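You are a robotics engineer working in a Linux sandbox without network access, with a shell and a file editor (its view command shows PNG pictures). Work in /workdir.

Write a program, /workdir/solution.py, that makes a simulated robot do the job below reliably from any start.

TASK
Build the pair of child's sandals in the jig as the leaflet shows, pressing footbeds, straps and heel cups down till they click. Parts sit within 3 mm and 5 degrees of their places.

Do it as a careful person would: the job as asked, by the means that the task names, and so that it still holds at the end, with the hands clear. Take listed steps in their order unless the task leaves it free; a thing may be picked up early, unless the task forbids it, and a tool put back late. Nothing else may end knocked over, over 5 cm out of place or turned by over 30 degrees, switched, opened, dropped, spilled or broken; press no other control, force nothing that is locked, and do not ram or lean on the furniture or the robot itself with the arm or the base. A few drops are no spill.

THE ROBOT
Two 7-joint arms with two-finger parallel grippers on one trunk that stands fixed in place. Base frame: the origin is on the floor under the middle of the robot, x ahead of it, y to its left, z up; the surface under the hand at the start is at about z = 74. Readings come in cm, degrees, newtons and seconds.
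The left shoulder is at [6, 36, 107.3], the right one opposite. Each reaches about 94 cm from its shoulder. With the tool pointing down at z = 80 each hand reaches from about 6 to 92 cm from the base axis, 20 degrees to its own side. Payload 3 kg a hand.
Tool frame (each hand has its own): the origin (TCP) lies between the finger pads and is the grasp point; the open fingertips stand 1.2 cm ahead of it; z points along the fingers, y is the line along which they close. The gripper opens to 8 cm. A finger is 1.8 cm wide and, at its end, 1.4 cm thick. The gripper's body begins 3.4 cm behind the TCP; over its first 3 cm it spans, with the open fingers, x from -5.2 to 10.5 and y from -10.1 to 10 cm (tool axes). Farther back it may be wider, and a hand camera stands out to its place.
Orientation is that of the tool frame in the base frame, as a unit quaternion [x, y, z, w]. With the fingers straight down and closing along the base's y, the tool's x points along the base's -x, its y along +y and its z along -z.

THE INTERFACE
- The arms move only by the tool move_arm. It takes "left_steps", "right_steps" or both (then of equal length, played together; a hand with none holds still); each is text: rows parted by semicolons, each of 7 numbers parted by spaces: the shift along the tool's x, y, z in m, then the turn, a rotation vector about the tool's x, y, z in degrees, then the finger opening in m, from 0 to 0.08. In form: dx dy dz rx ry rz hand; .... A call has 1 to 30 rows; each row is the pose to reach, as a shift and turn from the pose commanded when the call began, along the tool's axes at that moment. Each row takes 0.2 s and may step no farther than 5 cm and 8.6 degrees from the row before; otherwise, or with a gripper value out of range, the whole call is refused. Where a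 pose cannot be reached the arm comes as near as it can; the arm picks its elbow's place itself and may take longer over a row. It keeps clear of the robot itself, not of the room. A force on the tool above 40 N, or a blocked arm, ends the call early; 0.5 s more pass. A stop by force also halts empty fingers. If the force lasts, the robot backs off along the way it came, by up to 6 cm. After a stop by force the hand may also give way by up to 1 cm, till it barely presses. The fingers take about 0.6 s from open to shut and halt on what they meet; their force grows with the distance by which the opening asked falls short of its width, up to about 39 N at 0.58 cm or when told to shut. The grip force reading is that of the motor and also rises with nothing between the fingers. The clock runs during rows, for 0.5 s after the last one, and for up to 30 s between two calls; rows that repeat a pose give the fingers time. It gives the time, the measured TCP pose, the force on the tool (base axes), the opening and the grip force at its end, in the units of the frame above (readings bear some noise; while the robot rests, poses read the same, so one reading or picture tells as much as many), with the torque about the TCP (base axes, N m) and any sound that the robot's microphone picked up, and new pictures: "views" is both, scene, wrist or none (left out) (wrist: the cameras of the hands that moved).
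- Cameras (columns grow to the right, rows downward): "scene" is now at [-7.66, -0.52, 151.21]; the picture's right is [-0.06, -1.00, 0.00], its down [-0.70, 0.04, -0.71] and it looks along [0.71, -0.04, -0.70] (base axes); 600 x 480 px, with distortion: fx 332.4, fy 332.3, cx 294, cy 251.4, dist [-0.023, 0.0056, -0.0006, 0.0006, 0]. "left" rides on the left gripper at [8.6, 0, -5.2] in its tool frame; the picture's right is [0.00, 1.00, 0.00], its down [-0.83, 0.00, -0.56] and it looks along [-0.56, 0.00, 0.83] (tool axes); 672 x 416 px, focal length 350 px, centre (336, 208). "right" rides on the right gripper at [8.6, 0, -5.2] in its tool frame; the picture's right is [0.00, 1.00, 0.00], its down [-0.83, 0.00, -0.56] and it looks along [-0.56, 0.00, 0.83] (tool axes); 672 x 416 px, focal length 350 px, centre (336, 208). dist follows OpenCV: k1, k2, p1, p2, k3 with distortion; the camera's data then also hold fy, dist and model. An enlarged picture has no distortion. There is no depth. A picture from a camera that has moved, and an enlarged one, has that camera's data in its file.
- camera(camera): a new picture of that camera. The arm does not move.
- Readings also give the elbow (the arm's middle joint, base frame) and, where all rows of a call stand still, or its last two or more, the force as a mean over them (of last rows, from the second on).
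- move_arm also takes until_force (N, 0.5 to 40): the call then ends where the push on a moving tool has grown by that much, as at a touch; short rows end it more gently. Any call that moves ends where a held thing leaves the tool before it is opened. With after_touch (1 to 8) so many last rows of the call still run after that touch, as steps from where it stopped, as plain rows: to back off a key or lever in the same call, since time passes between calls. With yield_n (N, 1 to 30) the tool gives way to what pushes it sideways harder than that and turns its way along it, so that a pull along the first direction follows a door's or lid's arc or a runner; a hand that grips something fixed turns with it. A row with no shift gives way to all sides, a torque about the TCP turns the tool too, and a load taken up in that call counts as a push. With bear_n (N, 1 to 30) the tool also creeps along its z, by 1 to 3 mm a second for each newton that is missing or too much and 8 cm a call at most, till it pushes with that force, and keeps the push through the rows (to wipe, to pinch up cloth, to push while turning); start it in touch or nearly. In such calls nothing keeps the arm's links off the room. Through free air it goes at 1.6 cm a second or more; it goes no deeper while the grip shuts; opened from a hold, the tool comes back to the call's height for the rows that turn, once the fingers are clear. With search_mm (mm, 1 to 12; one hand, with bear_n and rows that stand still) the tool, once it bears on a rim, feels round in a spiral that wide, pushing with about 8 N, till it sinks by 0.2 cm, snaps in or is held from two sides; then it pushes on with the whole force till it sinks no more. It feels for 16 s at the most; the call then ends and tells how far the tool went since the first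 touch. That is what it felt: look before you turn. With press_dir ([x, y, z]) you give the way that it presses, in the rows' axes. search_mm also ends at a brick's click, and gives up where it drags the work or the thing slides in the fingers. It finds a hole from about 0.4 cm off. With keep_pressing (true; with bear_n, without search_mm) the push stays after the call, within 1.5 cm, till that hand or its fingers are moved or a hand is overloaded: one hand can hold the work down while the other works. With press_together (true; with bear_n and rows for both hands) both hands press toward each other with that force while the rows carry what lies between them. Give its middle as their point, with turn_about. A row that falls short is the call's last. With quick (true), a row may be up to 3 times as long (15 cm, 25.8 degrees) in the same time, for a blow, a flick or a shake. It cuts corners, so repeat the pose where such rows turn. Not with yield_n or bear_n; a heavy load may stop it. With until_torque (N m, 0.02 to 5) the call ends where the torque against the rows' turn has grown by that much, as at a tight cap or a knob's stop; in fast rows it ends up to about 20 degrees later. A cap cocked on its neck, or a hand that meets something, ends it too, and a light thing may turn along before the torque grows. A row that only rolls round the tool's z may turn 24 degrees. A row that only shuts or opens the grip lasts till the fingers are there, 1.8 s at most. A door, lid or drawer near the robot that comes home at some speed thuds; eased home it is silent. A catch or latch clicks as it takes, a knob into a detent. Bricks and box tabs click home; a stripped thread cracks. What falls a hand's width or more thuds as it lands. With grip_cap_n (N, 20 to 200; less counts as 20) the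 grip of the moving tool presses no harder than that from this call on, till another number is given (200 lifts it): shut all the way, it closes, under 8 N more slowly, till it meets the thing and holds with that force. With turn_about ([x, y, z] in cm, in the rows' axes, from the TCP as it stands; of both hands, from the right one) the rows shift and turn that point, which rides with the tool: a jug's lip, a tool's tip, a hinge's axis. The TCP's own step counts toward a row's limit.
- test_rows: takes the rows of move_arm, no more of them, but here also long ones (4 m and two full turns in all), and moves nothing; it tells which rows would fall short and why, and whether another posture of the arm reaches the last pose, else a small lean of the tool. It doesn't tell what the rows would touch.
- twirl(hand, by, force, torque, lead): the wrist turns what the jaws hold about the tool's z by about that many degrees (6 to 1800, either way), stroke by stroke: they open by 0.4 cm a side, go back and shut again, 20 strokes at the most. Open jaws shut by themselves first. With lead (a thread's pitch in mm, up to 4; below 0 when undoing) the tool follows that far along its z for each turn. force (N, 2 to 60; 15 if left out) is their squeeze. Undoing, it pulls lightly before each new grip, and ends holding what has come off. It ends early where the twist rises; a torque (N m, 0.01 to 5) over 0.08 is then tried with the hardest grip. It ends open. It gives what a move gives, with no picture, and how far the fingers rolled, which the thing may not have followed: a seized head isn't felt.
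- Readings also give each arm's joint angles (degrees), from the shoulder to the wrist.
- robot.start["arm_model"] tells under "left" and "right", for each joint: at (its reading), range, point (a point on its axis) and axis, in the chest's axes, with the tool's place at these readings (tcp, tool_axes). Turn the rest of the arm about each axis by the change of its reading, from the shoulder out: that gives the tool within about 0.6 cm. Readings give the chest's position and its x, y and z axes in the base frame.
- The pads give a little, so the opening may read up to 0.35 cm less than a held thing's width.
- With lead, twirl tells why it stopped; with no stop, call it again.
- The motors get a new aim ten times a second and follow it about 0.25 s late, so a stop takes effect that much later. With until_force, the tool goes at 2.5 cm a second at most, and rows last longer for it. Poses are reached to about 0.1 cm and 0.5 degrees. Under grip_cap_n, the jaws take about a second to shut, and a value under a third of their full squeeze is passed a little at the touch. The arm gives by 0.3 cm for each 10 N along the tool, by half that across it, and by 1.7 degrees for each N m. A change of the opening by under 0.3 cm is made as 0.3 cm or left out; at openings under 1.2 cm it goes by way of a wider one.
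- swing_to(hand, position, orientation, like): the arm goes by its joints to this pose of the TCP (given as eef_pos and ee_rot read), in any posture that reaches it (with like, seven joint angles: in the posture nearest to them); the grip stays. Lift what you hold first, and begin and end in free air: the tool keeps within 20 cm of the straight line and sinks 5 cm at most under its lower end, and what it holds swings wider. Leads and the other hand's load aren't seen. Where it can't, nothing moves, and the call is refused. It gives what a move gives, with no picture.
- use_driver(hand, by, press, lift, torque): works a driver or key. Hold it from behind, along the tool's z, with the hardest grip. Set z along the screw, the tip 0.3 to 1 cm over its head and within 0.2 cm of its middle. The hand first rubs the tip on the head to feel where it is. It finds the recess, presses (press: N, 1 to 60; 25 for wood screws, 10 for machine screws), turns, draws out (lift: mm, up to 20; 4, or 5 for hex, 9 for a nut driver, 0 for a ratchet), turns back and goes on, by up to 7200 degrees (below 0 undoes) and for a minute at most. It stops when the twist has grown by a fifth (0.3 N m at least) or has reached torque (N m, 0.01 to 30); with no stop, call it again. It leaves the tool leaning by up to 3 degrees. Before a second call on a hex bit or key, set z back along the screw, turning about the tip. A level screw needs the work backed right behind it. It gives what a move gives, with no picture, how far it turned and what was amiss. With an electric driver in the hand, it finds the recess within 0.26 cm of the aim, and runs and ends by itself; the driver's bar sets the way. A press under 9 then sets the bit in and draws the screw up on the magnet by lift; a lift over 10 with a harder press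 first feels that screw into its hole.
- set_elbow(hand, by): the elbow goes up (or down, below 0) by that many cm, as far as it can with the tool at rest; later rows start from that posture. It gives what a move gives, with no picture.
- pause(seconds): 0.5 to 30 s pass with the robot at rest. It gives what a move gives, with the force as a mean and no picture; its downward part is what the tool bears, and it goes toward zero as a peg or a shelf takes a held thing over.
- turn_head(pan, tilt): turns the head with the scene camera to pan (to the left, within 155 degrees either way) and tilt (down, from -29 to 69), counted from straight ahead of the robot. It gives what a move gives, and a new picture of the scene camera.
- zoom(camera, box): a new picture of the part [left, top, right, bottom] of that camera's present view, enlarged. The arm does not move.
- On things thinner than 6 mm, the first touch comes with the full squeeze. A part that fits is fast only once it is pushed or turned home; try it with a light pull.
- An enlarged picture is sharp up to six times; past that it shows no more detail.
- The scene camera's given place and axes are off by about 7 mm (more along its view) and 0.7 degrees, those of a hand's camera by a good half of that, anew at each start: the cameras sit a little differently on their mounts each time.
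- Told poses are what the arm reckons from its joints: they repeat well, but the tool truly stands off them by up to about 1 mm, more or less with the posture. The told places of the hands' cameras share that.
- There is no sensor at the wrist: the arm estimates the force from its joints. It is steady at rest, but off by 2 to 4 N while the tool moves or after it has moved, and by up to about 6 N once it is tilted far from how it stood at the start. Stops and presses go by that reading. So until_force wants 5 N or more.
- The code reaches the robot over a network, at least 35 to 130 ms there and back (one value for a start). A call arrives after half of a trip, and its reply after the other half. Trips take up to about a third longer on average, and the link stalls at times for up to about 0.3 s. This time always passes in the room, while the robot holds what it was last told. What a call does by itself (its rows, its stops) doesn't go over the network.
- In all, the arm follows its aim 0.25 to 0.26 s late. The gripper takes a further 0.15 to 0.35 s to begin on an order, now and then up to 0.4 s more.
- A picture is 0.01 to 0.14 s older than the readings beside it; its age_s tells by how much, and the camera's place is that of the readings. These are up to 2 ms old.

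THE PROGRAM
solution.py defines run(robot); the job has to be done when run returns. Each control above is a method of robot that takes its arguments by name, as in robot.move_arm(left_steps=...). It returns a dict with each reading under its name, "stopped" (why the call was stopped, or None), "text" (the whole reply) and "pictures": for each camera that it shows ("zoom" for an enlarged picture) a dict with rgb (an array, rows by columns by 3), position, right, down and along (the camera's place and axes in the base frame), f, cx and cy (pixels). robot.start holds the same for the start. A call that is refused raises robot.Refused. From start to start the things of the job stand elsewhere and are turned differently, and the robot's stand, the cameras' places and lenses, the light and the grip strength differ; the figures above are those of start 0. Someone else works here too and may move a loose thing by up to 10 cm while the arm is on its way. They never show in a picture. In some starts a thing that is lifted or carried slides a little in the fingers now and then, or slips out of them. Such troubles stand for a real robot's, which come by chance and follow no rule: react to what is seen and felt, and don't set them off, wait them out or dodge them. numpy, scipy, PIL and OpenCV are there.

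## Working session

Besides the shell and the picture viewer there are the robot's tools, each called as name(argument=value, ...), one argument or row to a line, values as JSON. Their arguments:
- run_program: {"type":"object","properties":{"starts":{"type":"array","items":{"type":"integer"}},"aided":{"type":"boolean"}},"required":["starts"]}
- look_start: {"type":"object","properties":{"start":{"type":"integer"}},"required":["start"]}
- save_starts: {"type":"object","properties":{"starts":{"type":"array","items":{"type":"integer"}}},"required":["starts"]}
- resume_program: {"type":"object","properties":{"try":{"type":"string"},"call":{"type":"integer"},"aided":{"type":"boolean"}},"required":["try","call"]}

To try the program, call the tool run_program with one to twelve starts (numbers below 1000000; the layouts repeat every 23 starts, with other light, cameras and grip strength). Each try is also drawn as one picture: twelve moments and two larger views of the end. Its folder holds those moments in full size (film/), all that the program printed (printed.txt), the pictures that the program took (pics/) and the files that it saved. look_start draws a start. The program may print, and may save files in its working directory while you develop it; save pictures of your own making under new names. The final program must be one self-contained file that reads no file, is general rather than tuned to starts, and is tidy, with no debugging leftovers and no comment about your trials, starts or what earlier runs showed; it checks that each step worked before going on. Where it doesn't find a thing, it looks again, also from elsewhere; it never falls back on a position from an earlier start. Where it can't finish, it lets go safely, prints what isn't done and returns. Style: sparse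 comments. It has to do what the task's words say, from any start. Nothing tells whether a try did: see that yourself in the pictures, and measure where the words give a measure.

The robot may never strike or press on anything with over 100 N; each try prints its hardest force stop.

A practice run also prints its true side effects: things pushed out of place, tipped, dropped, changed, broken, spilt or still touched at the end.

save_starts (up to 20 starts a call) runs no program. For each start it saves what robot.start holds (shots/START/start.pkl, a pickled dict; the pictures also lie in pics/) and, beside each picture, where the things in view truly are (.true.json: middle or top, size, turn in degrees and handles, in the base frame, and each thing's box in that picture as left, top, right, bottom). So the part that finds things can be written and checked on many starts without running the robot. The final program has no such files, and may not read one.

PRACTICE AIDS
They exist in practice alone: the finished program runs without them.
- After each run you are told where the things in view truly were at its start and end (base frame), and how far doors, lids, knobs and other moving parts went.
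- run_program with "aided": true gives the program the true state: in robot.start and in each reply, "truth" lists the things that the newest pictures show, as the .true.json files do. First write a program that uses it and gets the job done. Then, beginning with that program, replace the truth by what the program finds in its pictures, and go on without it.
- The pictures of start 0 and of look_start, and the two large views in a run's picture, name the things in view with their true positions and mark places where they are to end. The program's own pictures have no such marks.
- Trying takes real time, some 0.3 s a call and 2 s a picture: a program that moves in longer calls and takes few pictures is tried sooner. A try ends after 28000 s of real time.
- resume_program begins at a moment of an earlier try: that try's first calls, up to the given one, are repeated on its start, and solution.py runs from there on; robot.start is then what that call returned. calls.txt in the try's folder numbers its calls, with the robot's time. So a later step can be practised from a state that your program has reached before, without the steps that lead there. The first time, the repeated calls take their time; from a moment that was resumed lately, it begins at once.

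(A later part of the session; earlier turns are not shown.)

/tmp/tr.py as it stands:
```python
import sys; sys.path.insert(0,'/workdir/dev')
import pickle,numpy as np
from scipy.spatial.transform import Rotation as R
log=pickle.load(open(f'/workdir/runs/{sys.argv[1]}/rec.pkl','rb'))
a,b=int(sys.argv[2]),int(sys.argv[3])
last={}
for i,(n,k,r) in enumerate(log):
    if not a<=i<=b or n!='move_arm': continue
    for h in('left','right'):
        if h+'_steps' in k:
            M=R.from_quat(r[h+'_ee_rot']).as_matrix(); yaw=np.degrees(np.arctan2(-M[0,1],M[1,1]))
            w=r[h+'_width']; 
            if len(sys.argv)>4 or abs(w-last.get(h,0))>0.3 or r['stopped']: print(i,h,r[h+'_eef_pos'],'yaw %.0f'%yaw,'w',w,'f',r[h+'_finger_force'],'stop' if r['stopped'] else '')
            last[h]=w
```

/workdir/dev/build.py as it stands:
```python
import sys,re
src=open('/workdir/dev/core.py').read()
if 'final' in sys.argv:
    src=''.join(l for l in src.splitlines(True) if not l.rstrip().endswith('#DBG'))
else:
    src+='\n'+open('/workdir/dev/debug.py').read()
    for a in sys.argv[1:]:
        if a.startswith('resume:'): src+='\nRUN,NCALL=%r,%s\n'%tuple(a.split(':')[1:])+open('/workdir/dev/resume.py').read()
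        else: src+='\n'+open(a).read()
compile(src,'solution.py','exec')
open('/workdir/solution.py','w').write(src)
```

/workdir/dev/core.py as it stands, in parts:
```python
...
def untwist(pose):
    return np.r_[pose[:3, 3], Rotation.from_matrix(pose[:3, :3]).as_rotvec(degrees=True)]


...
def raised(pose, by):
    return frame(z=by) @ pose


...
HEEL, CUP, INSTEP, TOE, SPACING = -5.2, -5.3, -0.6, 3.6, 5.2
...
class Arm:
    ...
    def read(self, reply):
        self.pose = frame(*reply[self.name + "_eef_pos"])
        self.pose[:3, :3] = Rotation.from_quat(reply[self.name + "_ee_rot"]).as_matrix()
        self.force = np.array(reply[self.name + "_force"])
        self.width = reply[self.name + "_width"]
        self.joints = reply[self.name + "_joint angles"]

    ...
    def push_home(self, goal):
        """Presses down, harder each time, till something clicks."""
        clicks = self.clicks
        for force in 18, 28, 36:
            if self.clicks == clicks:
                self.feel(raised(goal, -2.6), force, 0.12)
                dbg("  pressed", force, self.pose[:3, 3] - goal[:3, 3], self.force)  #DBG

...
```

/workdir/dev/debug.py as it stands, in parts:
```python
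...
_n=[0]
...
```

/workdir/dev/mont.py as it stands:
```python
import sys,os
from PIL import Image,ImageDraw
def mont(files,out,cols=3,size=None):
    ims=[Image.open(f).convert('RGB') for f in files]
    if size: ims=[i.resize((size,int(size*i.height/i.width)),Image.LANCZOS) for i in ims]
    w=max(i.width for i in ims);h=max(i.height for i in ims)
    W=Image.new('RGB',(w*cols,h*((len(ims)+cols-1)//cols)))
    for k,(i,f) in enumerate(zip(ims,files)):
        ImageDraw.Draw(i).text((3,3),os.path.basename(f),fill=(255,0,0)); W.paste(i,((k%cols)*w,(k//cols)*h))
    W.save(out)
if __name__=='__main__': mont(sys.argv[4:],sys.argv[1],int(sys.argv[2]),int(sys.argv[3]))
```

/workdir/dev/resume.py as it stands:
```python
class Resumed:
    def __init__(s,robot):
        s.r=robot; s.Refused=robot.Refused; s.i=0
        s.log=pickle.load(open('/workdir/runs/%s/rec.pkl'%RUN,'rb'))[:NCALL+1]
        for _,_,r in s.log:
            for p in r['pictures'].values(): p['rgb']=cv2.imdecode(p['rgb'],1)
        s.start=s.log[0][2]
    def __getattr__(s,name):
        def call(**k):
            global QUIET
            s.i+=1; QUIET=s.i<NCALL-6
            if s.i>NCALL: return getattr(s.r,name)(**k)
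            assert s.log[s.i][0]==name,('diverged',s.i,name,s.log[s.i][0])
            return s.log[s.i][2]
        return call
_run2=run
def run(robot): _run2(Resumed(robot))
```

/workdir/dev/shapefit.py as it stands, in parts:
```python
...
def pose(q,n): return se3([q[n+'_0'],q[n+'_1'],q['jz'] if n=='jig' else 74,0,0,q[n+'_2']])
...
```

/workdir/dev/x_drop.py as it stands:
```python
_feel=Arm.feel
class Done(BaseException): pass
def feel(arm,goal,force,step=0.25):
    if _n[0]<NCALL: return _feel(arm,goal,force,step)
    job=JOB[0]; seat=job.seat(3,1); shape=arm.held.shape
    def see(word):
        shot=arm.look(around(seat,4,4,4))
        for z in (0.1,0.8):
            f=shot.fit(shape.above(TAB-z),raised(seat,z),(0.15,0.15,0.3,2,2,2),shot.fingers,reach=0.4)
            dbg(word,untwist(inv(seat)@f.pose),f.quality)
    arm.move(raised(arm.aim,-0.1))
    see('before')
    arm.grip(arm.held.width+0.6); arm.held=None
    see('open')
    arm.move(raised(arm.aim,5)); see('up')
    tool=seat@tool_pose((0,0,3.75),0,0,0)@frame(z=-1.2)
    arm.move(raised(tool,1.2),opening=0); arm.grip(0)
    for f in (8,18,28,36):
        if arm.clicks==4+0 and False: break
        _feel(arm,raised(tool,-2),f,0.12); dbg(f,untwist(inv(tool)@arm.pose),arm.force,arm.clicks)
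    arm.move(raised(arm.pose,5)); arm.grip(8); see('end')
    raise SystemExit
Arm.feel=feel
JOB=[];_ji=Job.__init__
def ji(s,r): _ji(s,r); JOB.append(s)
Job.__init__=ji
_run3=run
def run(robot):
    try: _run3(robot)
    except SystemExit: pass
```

View /tmp/m.png

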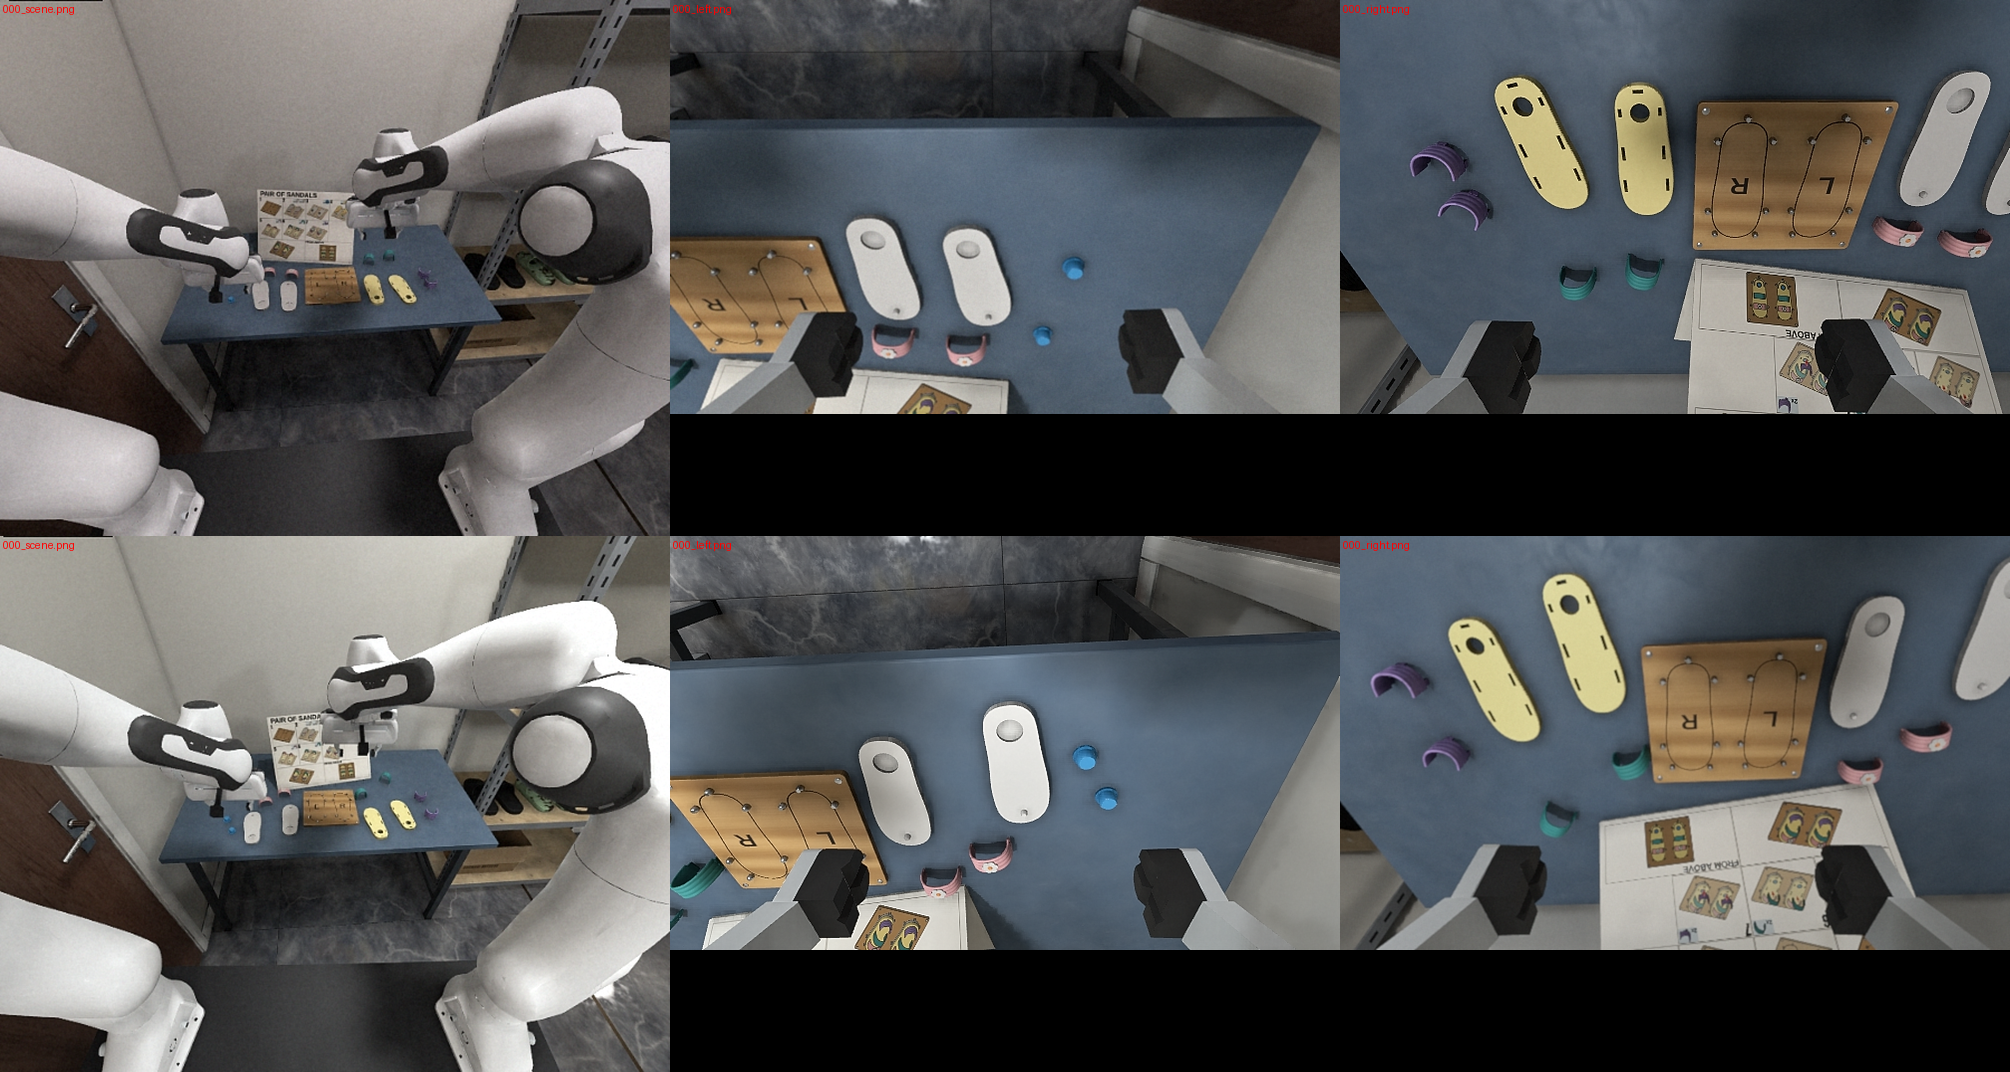

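```bash
cd /workdir && python3 dev/mont.py /tmp/m.png 3 660 runs/012_start12/dbg/{209,249,275,280,289,307}.jpg
```

```text
(no output)
```

View /tmp/m.png

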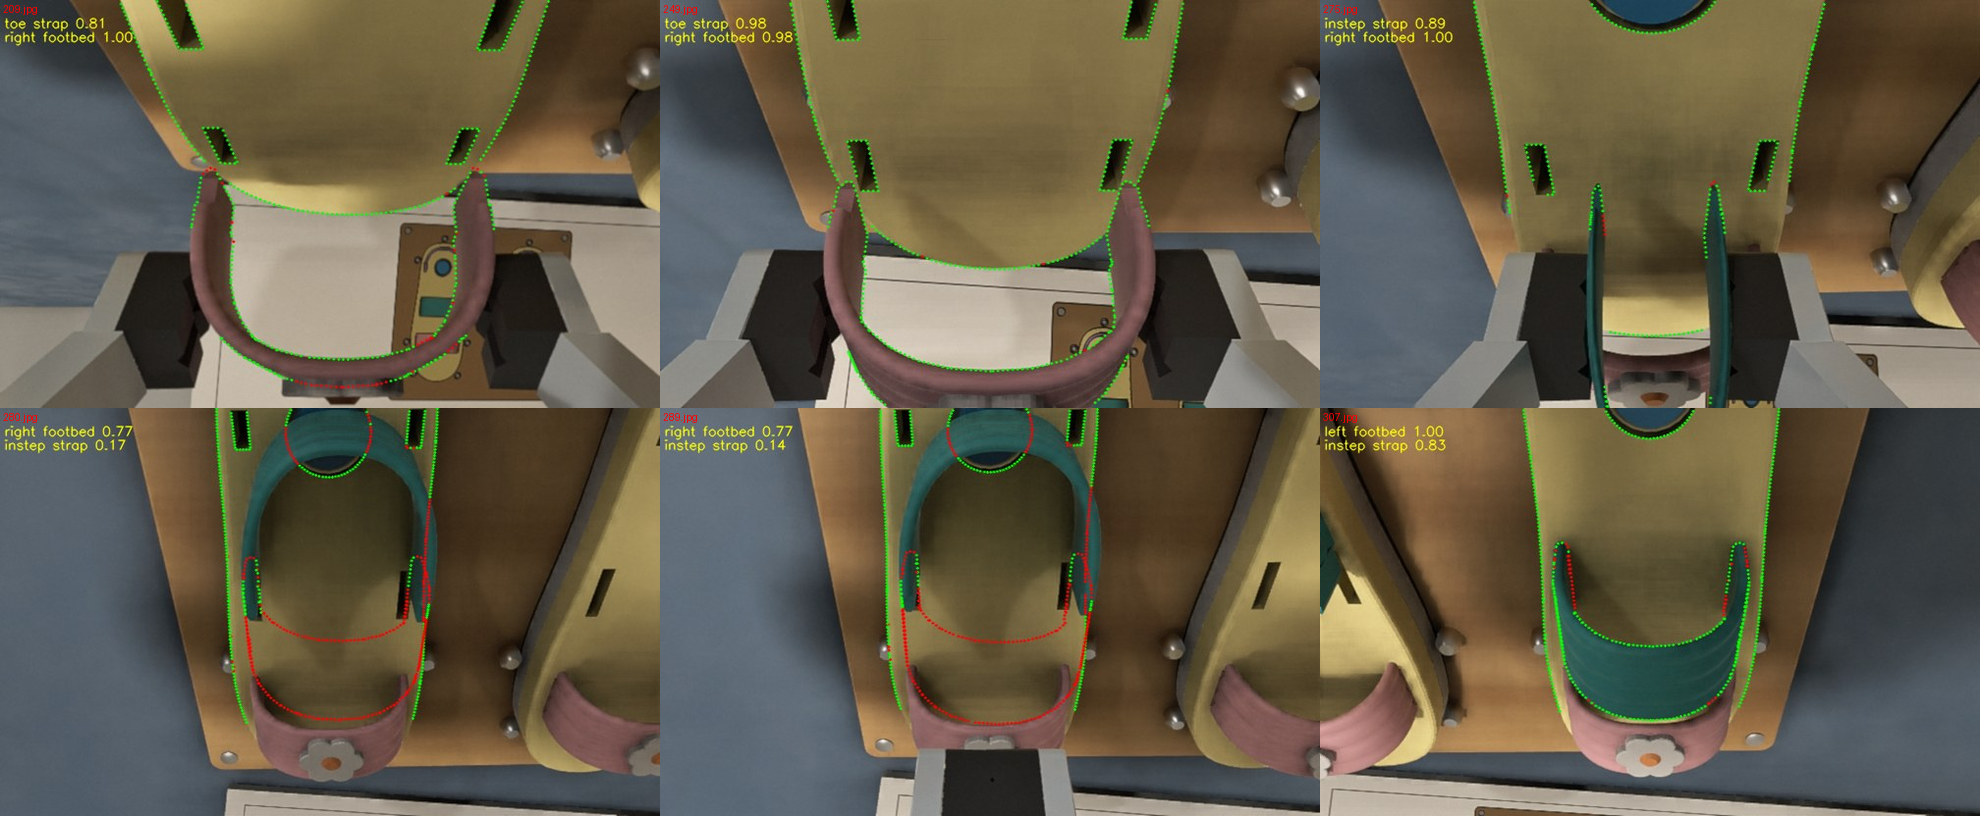

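```bash
cd /workdir && head -30 runs/012_start1/log.txt | cut -c1-130; echo; sed -n '/PLAN heel pad -1/,$p' runs/012_start0/log.txt | cut -c1-140; python3 /tmp/tr.py 012_start0 118 135 all; ls runs/012_start0/dbg | tail -22 | tr '\n' ' '; ls runs/012_start1/dbg | head -30 | tr '\n' ' '
```

```text
jig [74.09, -7.62, 75.02, -0.31, 0.14, -0.04] 0.98
leaflet 742.0 [90.25, 2.61, 74.0, 0.0, 0.0, -9.04] [99.78, 1.09, 74.0]
calibrated right 6 [-0.07, -0.11, 0.26, -0.14, 0.19, 0.17, 74.3, -7.53, 74.82, -0.01] 0.66
calibrated left 6 [0.52, -0.11, -0.37, -0.2, 0.51, 0.34, 74.35, -7.5, 74.72, 0.02] 0.81
leaflet 735.0 [90.0, 2.83, 73.97, 0.0, 0.0, -8.98] [99.54, 1.32, 73.97]
   . left outsole [70.53, 20.24, 74.55] 9.72 0.85
   . heel pad [81.46, 28.5, 74.72] -1.88 0.9
   . heel pad [68.57, 31.18, 74.88] 0.12 0.88
   . right footbed [69.31, -35.03, 74.7] 12.44 0.63
   . left footbed [70.17, -23.88, 74.7] 1.79 0.55
   . toe strap [80.41, 8.34, 75.87] -8.6 0.91
   . toe strap [82.17, 17.9, 75.96] 2.27 0.85
   . instep strap [89.49, -34.88, 76.14] -5.4 0.74
   . instep strap [87.02, -25.03, 76.39] 165.67 0.87
   . heel cup [76.44, -45.98, 75.8] -29.13 0.8
   . heel cup [70.05, -46.93, 75.84] -9.87 0.78
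PLAN left outsole 1 1.12 True left [-1.03, 1.49, 5.0, 180.0] 7.33 92
pick left outsole left 0.96 [70.58, 20.19, 73.97, -0.05, 0.02, 9.71] 0.94
  gripped [-0.01, 0.01, 0.05, 0.11, 0.02, 0.28] 0.94 3.86 -0.0
  grip [-0.03, 0.01, 0.01, -0.1, -0.09, 0.12] 0.94 3.86 0.0
  base jig [-0.06, 0.03, -0.03, 0.0, -0.06, 0.03] 0.89
  grip [0.03, 0.02, 0.01, 0.08, 0.12, 0.06] 0.94 3.86 0.0
  base jig [-0.04, -0.02, -0.03, -0.04, -0.09, -0.05] 0.91
  at [0.0, 0.06, 0.99, -0.07, -0.1, 0.01] [0.9, -0.3, 1.6]
     [108] stopped in row 13 (left hand): force
  in [0.05, 0.07, -0.04, 0.04, -0.1, 0.01] [0.2, -0.6, 0.3]
  base jig [0.09, -0.0, -0.03, 0.05, 0.02, 0.01] 0.97
verify left outsole 1 [-0.04, 0.06, 0.0, 0.08, 0.11, 0.1] 0.93
TROUBLE no right outsole can be reached 137
TROUBLE no right outsole can be reached 160

PLAN heel pad -1 0.34 True left [0.03, 1.89, 5.0, -0.0] 3.4 101
pick heel pad left 0.85 [75.52, 32.77, 74.12, -0.04, -0.0, -0.94] 0.98
  gripped [-0.04, 0.02, -0.04, -0.05, -0.12, -0.51] 0.95 1.78 0.04
  grip [0.0, 0.01, 0.0, 0.07, 0.02, -0.09] 0.55 1.78 0.01
  SLID? [-2.04, 0.05, 1.97, -0.71, 19.33, 0.31] 0.73 True
  base right outsole [0.04, -0.05, 0.04, -0.04, 0.0, -0.23] 0.91
  grip [0.01, -0.02, 0.01, 0.26, 0.09, -0.04] 0.44 1.78 -0.01
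  SLID? [0.81, -0.0, -0.4, 0.97, -5.6, -0.17] 0.51 False
  base right outsole [0.01, 0.04, 0.03, -0.09, -0.02, -0.12] 0.88
  at [-0.07, 0.06, 0.62, 0.06, 0.14, 0.02] [0.1, -0.3, 1.3]
  in [-0.08, 0.05, -0.51, 0.06, 0.14, 0.02] [0.0, -0.7, 1.7]
  base right outsole [0.03, -0.03, 0.06, -0.09, 0.01, 0.09] 0.82
verify heel pad -1 [0.0, 0.0, 0.0, 0.0, 0.0, 0.0] 0.0
PLAN left footbed 1 0.81 True right [-1.0, 1.45, 0.0, 180.0] 7.33 120
pick left footbed right 0.97 [65.1, -20.71, 74.06, -0.0, 0.02, 4.02] 0.96
  gripped [-0.04, 0.01, -0.04, 0.2, 0.08, -0.23] 0.95 4.96 -0.01
     [132] stopped in row 6 (right hand): the held thing left the tool; the commanded pose is now the measured one
TROUBLE the right hand was stopped: stopped in row 6 (right hand): the held thing left the tool; the commanded pose is now the measured one 
PLAN left footbed 1 1.33 True right [-3.0, 1.45, 0.0, 180.0] 6.99 140
TROUBLE the left footbed is hemmed in 143
PLAN left footbed 1 5.33 True left [-5.05, 1.59, -10.0, -0.0] 6.85 144
TROUBLE the left footbed is not where it was 148
PLAN left footbed 1 1.48 True right [-3.0, 1.45, 0.0, -0.0] 6.99 157
TROUBLE the left footbed is not where it was 161
PLAN left footbed 1 2.33 True right [-3.05, 1.59, 10.0, 180.0] 6.99 170
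TROUBLE the left footbed is hemmed in 173
PLAN left footbed 1 5.33 True right [-5.05, 1.59, 10.0, 180.0] 6.85 174
TROUBLE the left footbed is hemmed in 177
118 left [68.62, -6.56, 77.65] yaw -89 w 2.58 f 0.1 
119 left [68.59, -6.56, 85.65] yaw -89 w 2.58 f 0.1 
121 left [60.04, 39.03, 96.1] yaw -0 w 2.58 f 0.0 
123 right [64.03, -20.64, 85.5] yaw 4 w 7.96 f 0.1 
125 right [64.13, -20.66, 78.51] yaw 4 w 7.36 f 0.0 
127 right [64.11, -20.69, 77.92] yaw 4 w 7.36 f 0.1 
128 right [64.11, -20.72, 75.48] yaw 4 w 7.36 f 0.1 
129 right [64.11, -20.72, 75.49] yaw 4 w 4.96 f 38.1 
131 right [64.08, -20.74, 77.99] yaw 4 w 4.96 f 38.2 
132 right [69.28, -11.34, 81.35] yaw 2 w 0.0 f 31.1 stop
133 right [69.32, -11.36, 87.08] yaw 2 w 0.0 f 29.6 
134 right [59.96, -39.02, 96.12] yaw -0 w 0.0 f 29.9 
135 left [60.94, 24.99, 100.11] yaw -0 w 7.96 f 0.1 
095.jpg 101.jpg 103.jpg 105.jpg 109.jpg 112.jpg 114.jpg 120.jpg 124.jpg 126.jpg 130.jpg 136.jpg 140.jpg 143.jpg 148.jpg 153.jpg 157.jpg 161.jpg 165.jpg 170.jpg 173.jpg 177.jpg 003.jpg 005.jpg 007.jpg 009.jpg 011.jpg 013.jpg 015.jpg 018.jpg 020.jpg 022.jpg 024.jpg 026.jpg 028.jpg 031.jpg 036.jpg 039.jpg 042.jpg 046.jpg 049.jpg 052.jpg 056.jpg 059.jpg 063.jpg 066.jpg 068.jpg 072.jpg 075.jpg 078.jpg 082.jpg 085.jpg 
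```

```bash
cd /workdir && python3 dev/mont.py /tmp/m.png 3 660 runs/012_start0/dbg/{112,120,140}.jpg runs/012_start1/dbg/{031,039,036}.jpg
```

```text
(no output)
```

View /tmp/m.png

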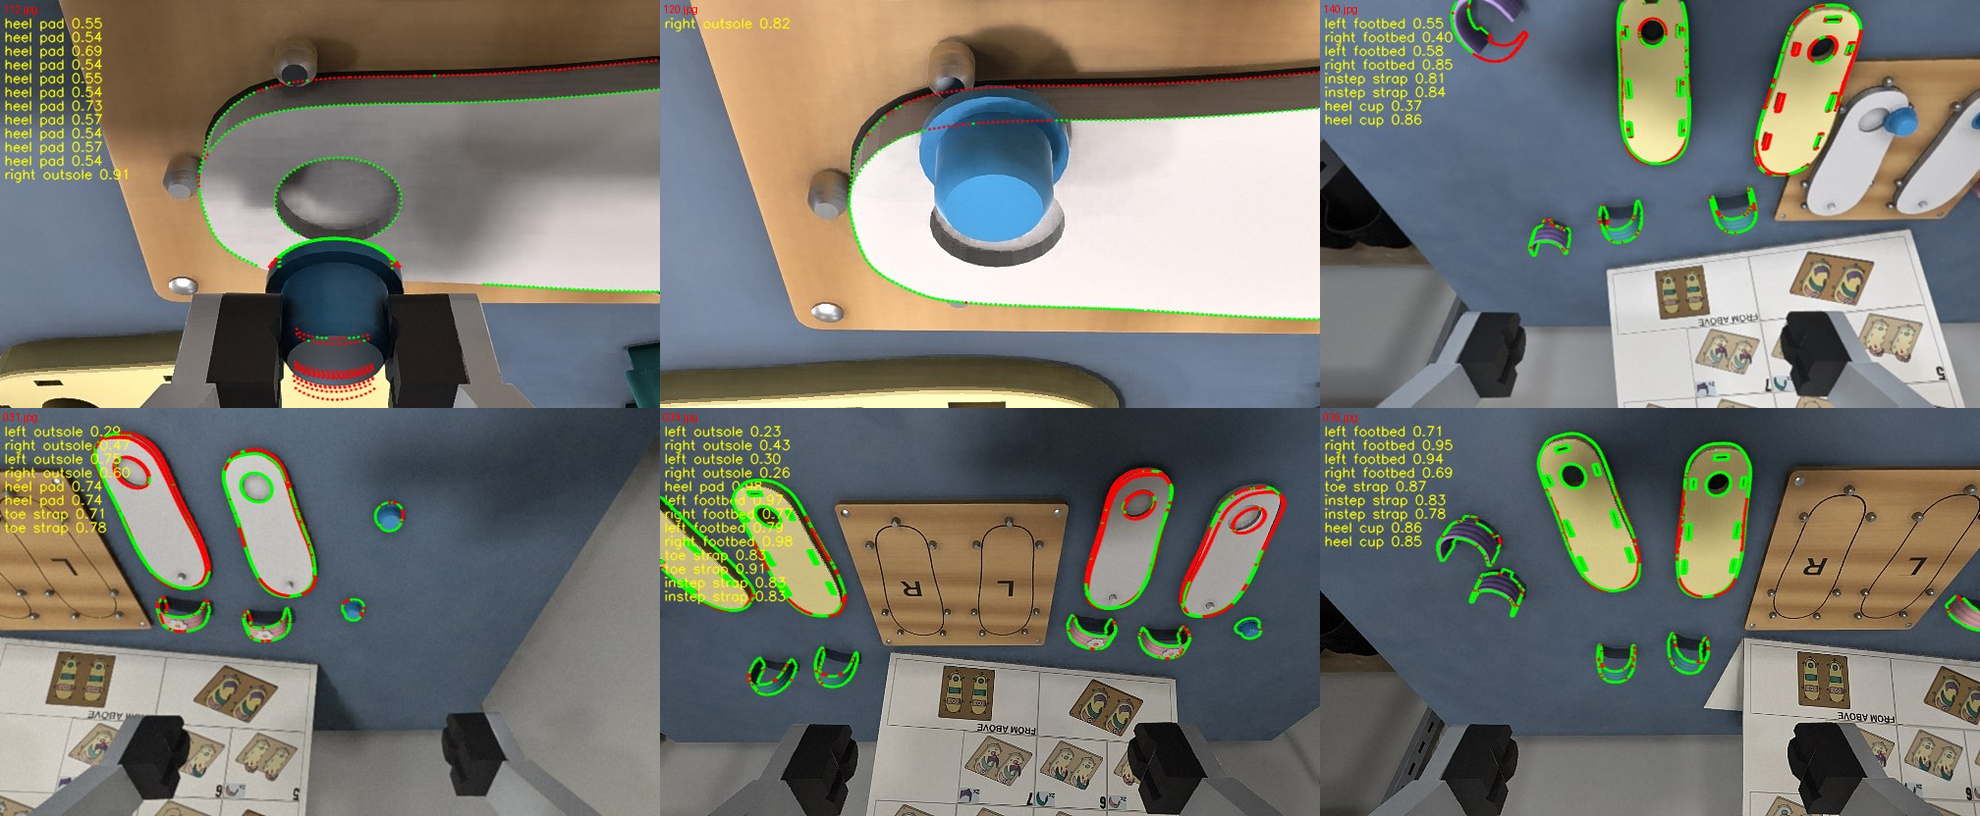

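```bash
cd /workdir
cat > dev/x_search.py <<'E'
_feel=Arm.feel
def feel(arm,goal,force,step=0.25):
    r=_feel(arm,goal,force,step)
    if _n[0]<NCALL: return r
    tool=raised(goal,0.6); print('touch',arm.pose[:3,3]-tool[:3,3])
    down=arm.aim[:3,:3].T@[0,0,-1]
    rep=arm.robot.move_arm(**{arm.name+'_steps':'0 0 0 0 0 0 0;0 0 0 0 0 0 0'},bear_n=14,search_mm=4,press_dir=[float(v) for v in down])
    arm.read(rep); print([l for l in rep['text'].split('\n') if not l.startswith(('right','chest','head'))]); print(arm.pose[:3,3]-tool[:3,3],untwist(inv(tool)@arm.pose))
    rep=arm.robot.move_arm(**{arm.name+'_steps':'0 0 0 0 0 0 0;0 0 0 0 0 0 0'}); arm.read(rep); print(arm.pose[:3,3]-tool[:3,3],arm.force)
    arm.aim=arm.pose; arm.push_home(arm.pose); print(arm.clicks,arm.pose[:3,3]-tool[:3,3])
    raise SystemExit
Arm.feel=feel
_run3=run
def run(robot):
    try: _run3(robot)
    except SystemExit: pass
E
python3 /tmp/tr.py 012_start12 208 213 all; python3 dev/build.py resume:012_start12:212 dev/x_search.py
```

```text
208 left [79.02, -4.57, 80.4] yaw 4 w 5.12 f 34.5 
210 left [79.03, -4.61, 80.13] yaw 4 w 5.12 f 35.3 
211 left [79.0, -4.59, 79.84] yaw 4 w 5.12 f 35.3 
212 left [79.02, -4.63, 79.62] yaw 4 w 5.12 f 35.1 stop
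213 left [79.05, -4.54, 80.45] yaw 4 w 5.12 f 35.7 
```

resume_program(
  try="012_start12",
  call=212,
)

```text
start 12: the program crashed; ended at 6694 s after 1470 calls; force stops 130, the hardest at 82 N; side effects: flush door leaf is still touched; flush door lever is still touched; pressed on flush door lever with the arm or base; pressed on flush door leaf with the arm or base; picture: runs/013_start12/film.png
truly, at the start (base frame, cm): white left-foot outsole middle [68.7, 27.0, 74.8], turned -77.0 degrees; blue heel pad middle [78.0, 41.8, 74.8], turned -98.0 degrees; white right-foot outsole middle [66.1, 17.3, 74.8], turned -84.0 degrees; blue heel pad middle [83.7, 38.7, 74.8], turned -111.0 degrees; yellow left-foot footbed middle [67.4, -17.1, 74.6], turned -86.0 degrees; pink toe strap middle [80.7, 27.9, 75.9], turned -90.0 degrees; teal instep strap middle [83.2, -18.3, 76.4], turned -66.0 degrees; purple heel cup middle [74.0, -38.6, 75.7], turned -84.0 degrees; yellow right-foot footbed middle [66.8, -26.5, 74.6], turned -81.0 degrees; pink toe strap middle [78.3, 16.4, 75.9], turned -83.0 degrees; teal instep strap middle [89.8, -29.3, 76.4], turned -50.0 degrees; purple heel cup middle [82.1, -36.6, 75.7], turned -55.0 degrees; door lever middle [33.5, 65.7, 102.1], turned to -0.0 degrees (shut 0.0, open 40.0)
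truly, at the end (base frame, cm): white left-foot outsole middle [74.6, 5.6, 75.6], turned -85.0 degrees; blue heel pad middle [69.5, 5.1, 76.2], turned -120.0 degrees; white right-foot outsole middle [75.4, -4.8, 75.6], turned -85.0 degrees; blue heel pad middle [70.2, -5.2, 76.2], turned 176.0 degrees; yellow left-foot footbed middle [74.6, 5.6, 76.4], turned -84.0 degrees; pink toe strap middle [79.0, -4.5, 78.1], turned -85.0 degrees; teal instep strap middle [83.2, -18.3, 76.4], turned -66.0 degrees; purple heel cup middle [74.0, -38.6, 75.7], turned -84.0 degrees; yellow right-foot footbed middle [75.4, -4.8, 76.4], turned -85.0 degrees; pink toe strap middle [78.2, 5.8, 78.2], turned -84.0 degrees; teal instep strap middle [89.8, -29.3, 76.4], turned -50.0 degrees; purple heel cup middle [82.1, -36.6, 75.7], turned -55.0 degrees
truly, parts that move: door lever turns from 0 (shut) to 40 (open) degrees: -0 at the start, -0 to -0 on the way, -0 at the end
nt(arm.clicks,arm.pose[:3,3]-tool[:3,3])
                      ~~~~~~~~~~~~~^^^^^^^^^^
  File "solution.py", line 672, in push_home
    self.feel(raised(goal, -2.6), force, 0.12)
    ~~~~~~~~~^^^^^^^^^^^^^^^^^^^^^^^^^^^^^^^^^
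  File "solution.py", line 1282, in feel
    arm.aim=arm.pose; arm.push_home(arm.pose); print(arm.clicks,arm.pose[:3,3]-tool[:3,3])
                      ~~~~~~~~~~~~~^^^^^^^^^^
  File "solution.py", line 672, in push_home
    self.feel(raised(goal, -2.6), force, 0.12)
    ~~~~~~~~~^^^^^^^^^^^^^^^^^^^^^^^^^^^^^^^^^
  File "solution.py", line 1282, in feel
    arm.aim=arm.pose; arm.push_home(arm.pose); print(arm.clicks,arm.pose[:3,3]-tool[:3,3])
                      ~~~~~~~~~~~~~^^^^^^^^^^
  File "solution.py", line 672, in push_home
    self.feel(raised(goal, -2.6), force, 0.12)
    ~~~~~~~~~^^^^^^^^^^^^^^^^^^^^^^^^^^^^^^^^^
  File "solution.py", line 1275, in feel
    r=_feel(arm,goal,force,step)
  File "solution.py", line 665, in feel
    return bool(self.play(self.line(self.aim, goal, step) + [goal], until_force=force))
                ~~~~~~~~~^^^^^^^^^^^^^^^^^^^^^^^^^^^^^^^^^^^^^^^^^^^^^^^^^^^^^^^^^^^^^
  File "solution.py", line 632, in play
    reply = self.robot.move_arm(**{self.name + "_steps": text}, **options)
  File "solution.py", line 1241, in call
    r=getattr(s._r,name)(**k); _n[0]+=1; s.log.append((name,k,s._slim(r)))
  File "solution.py", line 1266, in call
    if s.i>NCALL: return getattr(s.r,name)(**k)
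                         ~~~~~~~~~~~~~~~~~^^^^^
           ~~~~~~~~~~~~^^
    got = json.load(f)
    return loads(fp.read(),
        cls=cls, object_hook=object_hook,
        parse_float=parse_float, parse_int=parse_int,
        parse_constant=parse_constant, object_pairs_hook=object_pairs_hook, **kw)
    return _default_decoder.decode(s)
           ~~~~~~~~~~~~~~~~~~~~~~~^^^
    obj, end = self.raw_decode(s, idx=_w(s, 0).end())
               ~~~~~~~~~~~~~~~^^^^^^^^^^^^^^^^^^^^^^^
RecursionError: maximum recursion depth exceeded
```

```bash
cd /workdir && rm dev/x_search.py dev/x_drop.py && python3 dev/build.py && head -12 runs/013_start12/printed.txt | cut -c1-900; python3 - <<'E'
d=open('/workdir/dev/debug.py').read()
d=d.replace("            r=getattr(s._r,name)(**k); _n[0]+=1;","            if _n[0]>=CAP: raise SystemExit('call cap')\n            r=getattr(s._r,name)(**k); _n[0]+=1;").replace("_n=[0]","_n=[0]; CAP=1000")
open('/workdir/dev/debug.py','w').write(d)
E
python3 dev/build.py; grep -n "CAP" solution.py | head
```

```text
touch [-0.02398897 -0.02857837  0.80923409]
['clock: 353.6', 'left_eef_pos: [78.95, -4.69, 78.96]', 'left_ee_rot: [-0.037, 0.976, 0.011, 0.214]', 'left_force: [-1.4, 0.5, 1.7]', 'left_mean force: [-2.71, -0.28, 7.67]', 'left_moment: [0.07, 0.01, -0.04]', 'left_width: 5.12', 'left_finger_force: 35.0', 'left_joint angles: [37.9, 69.1, -12.1, 57.8, -7.8, 34.7, 45.3]', 'left_elbow: [32.59, 17.51, 110.99]', "left joints allow a turn about the tool's z of: [270.0, -90.0]", 'the left tool went since the first touch: [-0.05, -0.02, -0.61]', 'stopped in row 2 (left hand): it sank and bears again, or is held from two sides; the commanded pose is now the measured one']
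[-0.09398897 -0.08857837  0.14923409] [ 0.02824657 -0.08151405 -0.17750622 -0.38917856  0.06503837 -0.13129936]
[-0.09398897 -0.08857837  0.15923409] [-0.6  0.5  0.6]
touch [ 0.   -0.03  1.99]
['clock: 363.2', 'left_eef_pos: [78.66, -4.58, 78.86]', 'left_ee_rot: [-0.042, 0.974, 0.01, 0.222]', 'left_force: [0.3, -1.4, 1.0]', 'left_mean force: [-0.47, 0.15, 7.77]', 'left_moment: [0.11, -0.11, 0.12]', 'left_width: 5.12', 'left_finger_force: 35.0', 'left_joint angles: [38.7, 68.1, -13.1, 60.5, -8.2, 32.4, 47.1]', 'left_elbow: [32.4, 17.19, 111.71]', "left joints allow a turn about the tool's z of: [270.0, -90.0]", 'the left tool went since the first touch: [-0.3, 0.13, -0.1]', 'heard: snap', 'stopped in row 2 (left hand): it sank and bears again, or is held from two sides; the commanded pose is now the measured one']
[-0.29  0.11  1.89] [-0.53570242  0.14290036 -1.83327641 -0.00481386 -0.93228445 -0.71405608]
[-0.29  0.09  1.9 ] [ 0.  -1.1  0.4]
touch [ 0.03 -0.05  1.99]
['clock: 372.5', 'left_eef_pos: [78.89, -4.67, 78.85]', 'left_ee_rot: [-0.042, 0.974, 0.013, 0.221]', 'left_force: [-2.0, -0.8, 2.1]', 'left_mean force: [-2.19, 1.04, 8.54]', 'left_moment: [0.17, -0.27, -0.06]', 'left_width: 5.12', 'left_finger_force: 35.1', 'left_joint angles: [38.5, 68.9, -13.0, 58.6, -8.1, 33.6, 46.8]', 'left_elbow: [32.51, 17.29, 111.21]', "left joints allow a turn about the tool's z of: [270.0, -80.0]", 'the left tool went since the first touch: [0.18, -0.02, 0.01]', 'stopped in row 2 (left hand): it sank and bears again, or is held from two sides; the commanded pose is now the measured one']
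[ 0.23 -0.07  1.98] [-1.06227581 -0.09185314 -1.68562543 -0.45614437  0.20400427  0.10429432]
[ 0.23 -0.08  1.99] [-2.  -1.1  1.5]
1217:_n=[0]; CAP=1000
1241:            if _n[0]>=CAP: raise SystemExit('call cap')
```

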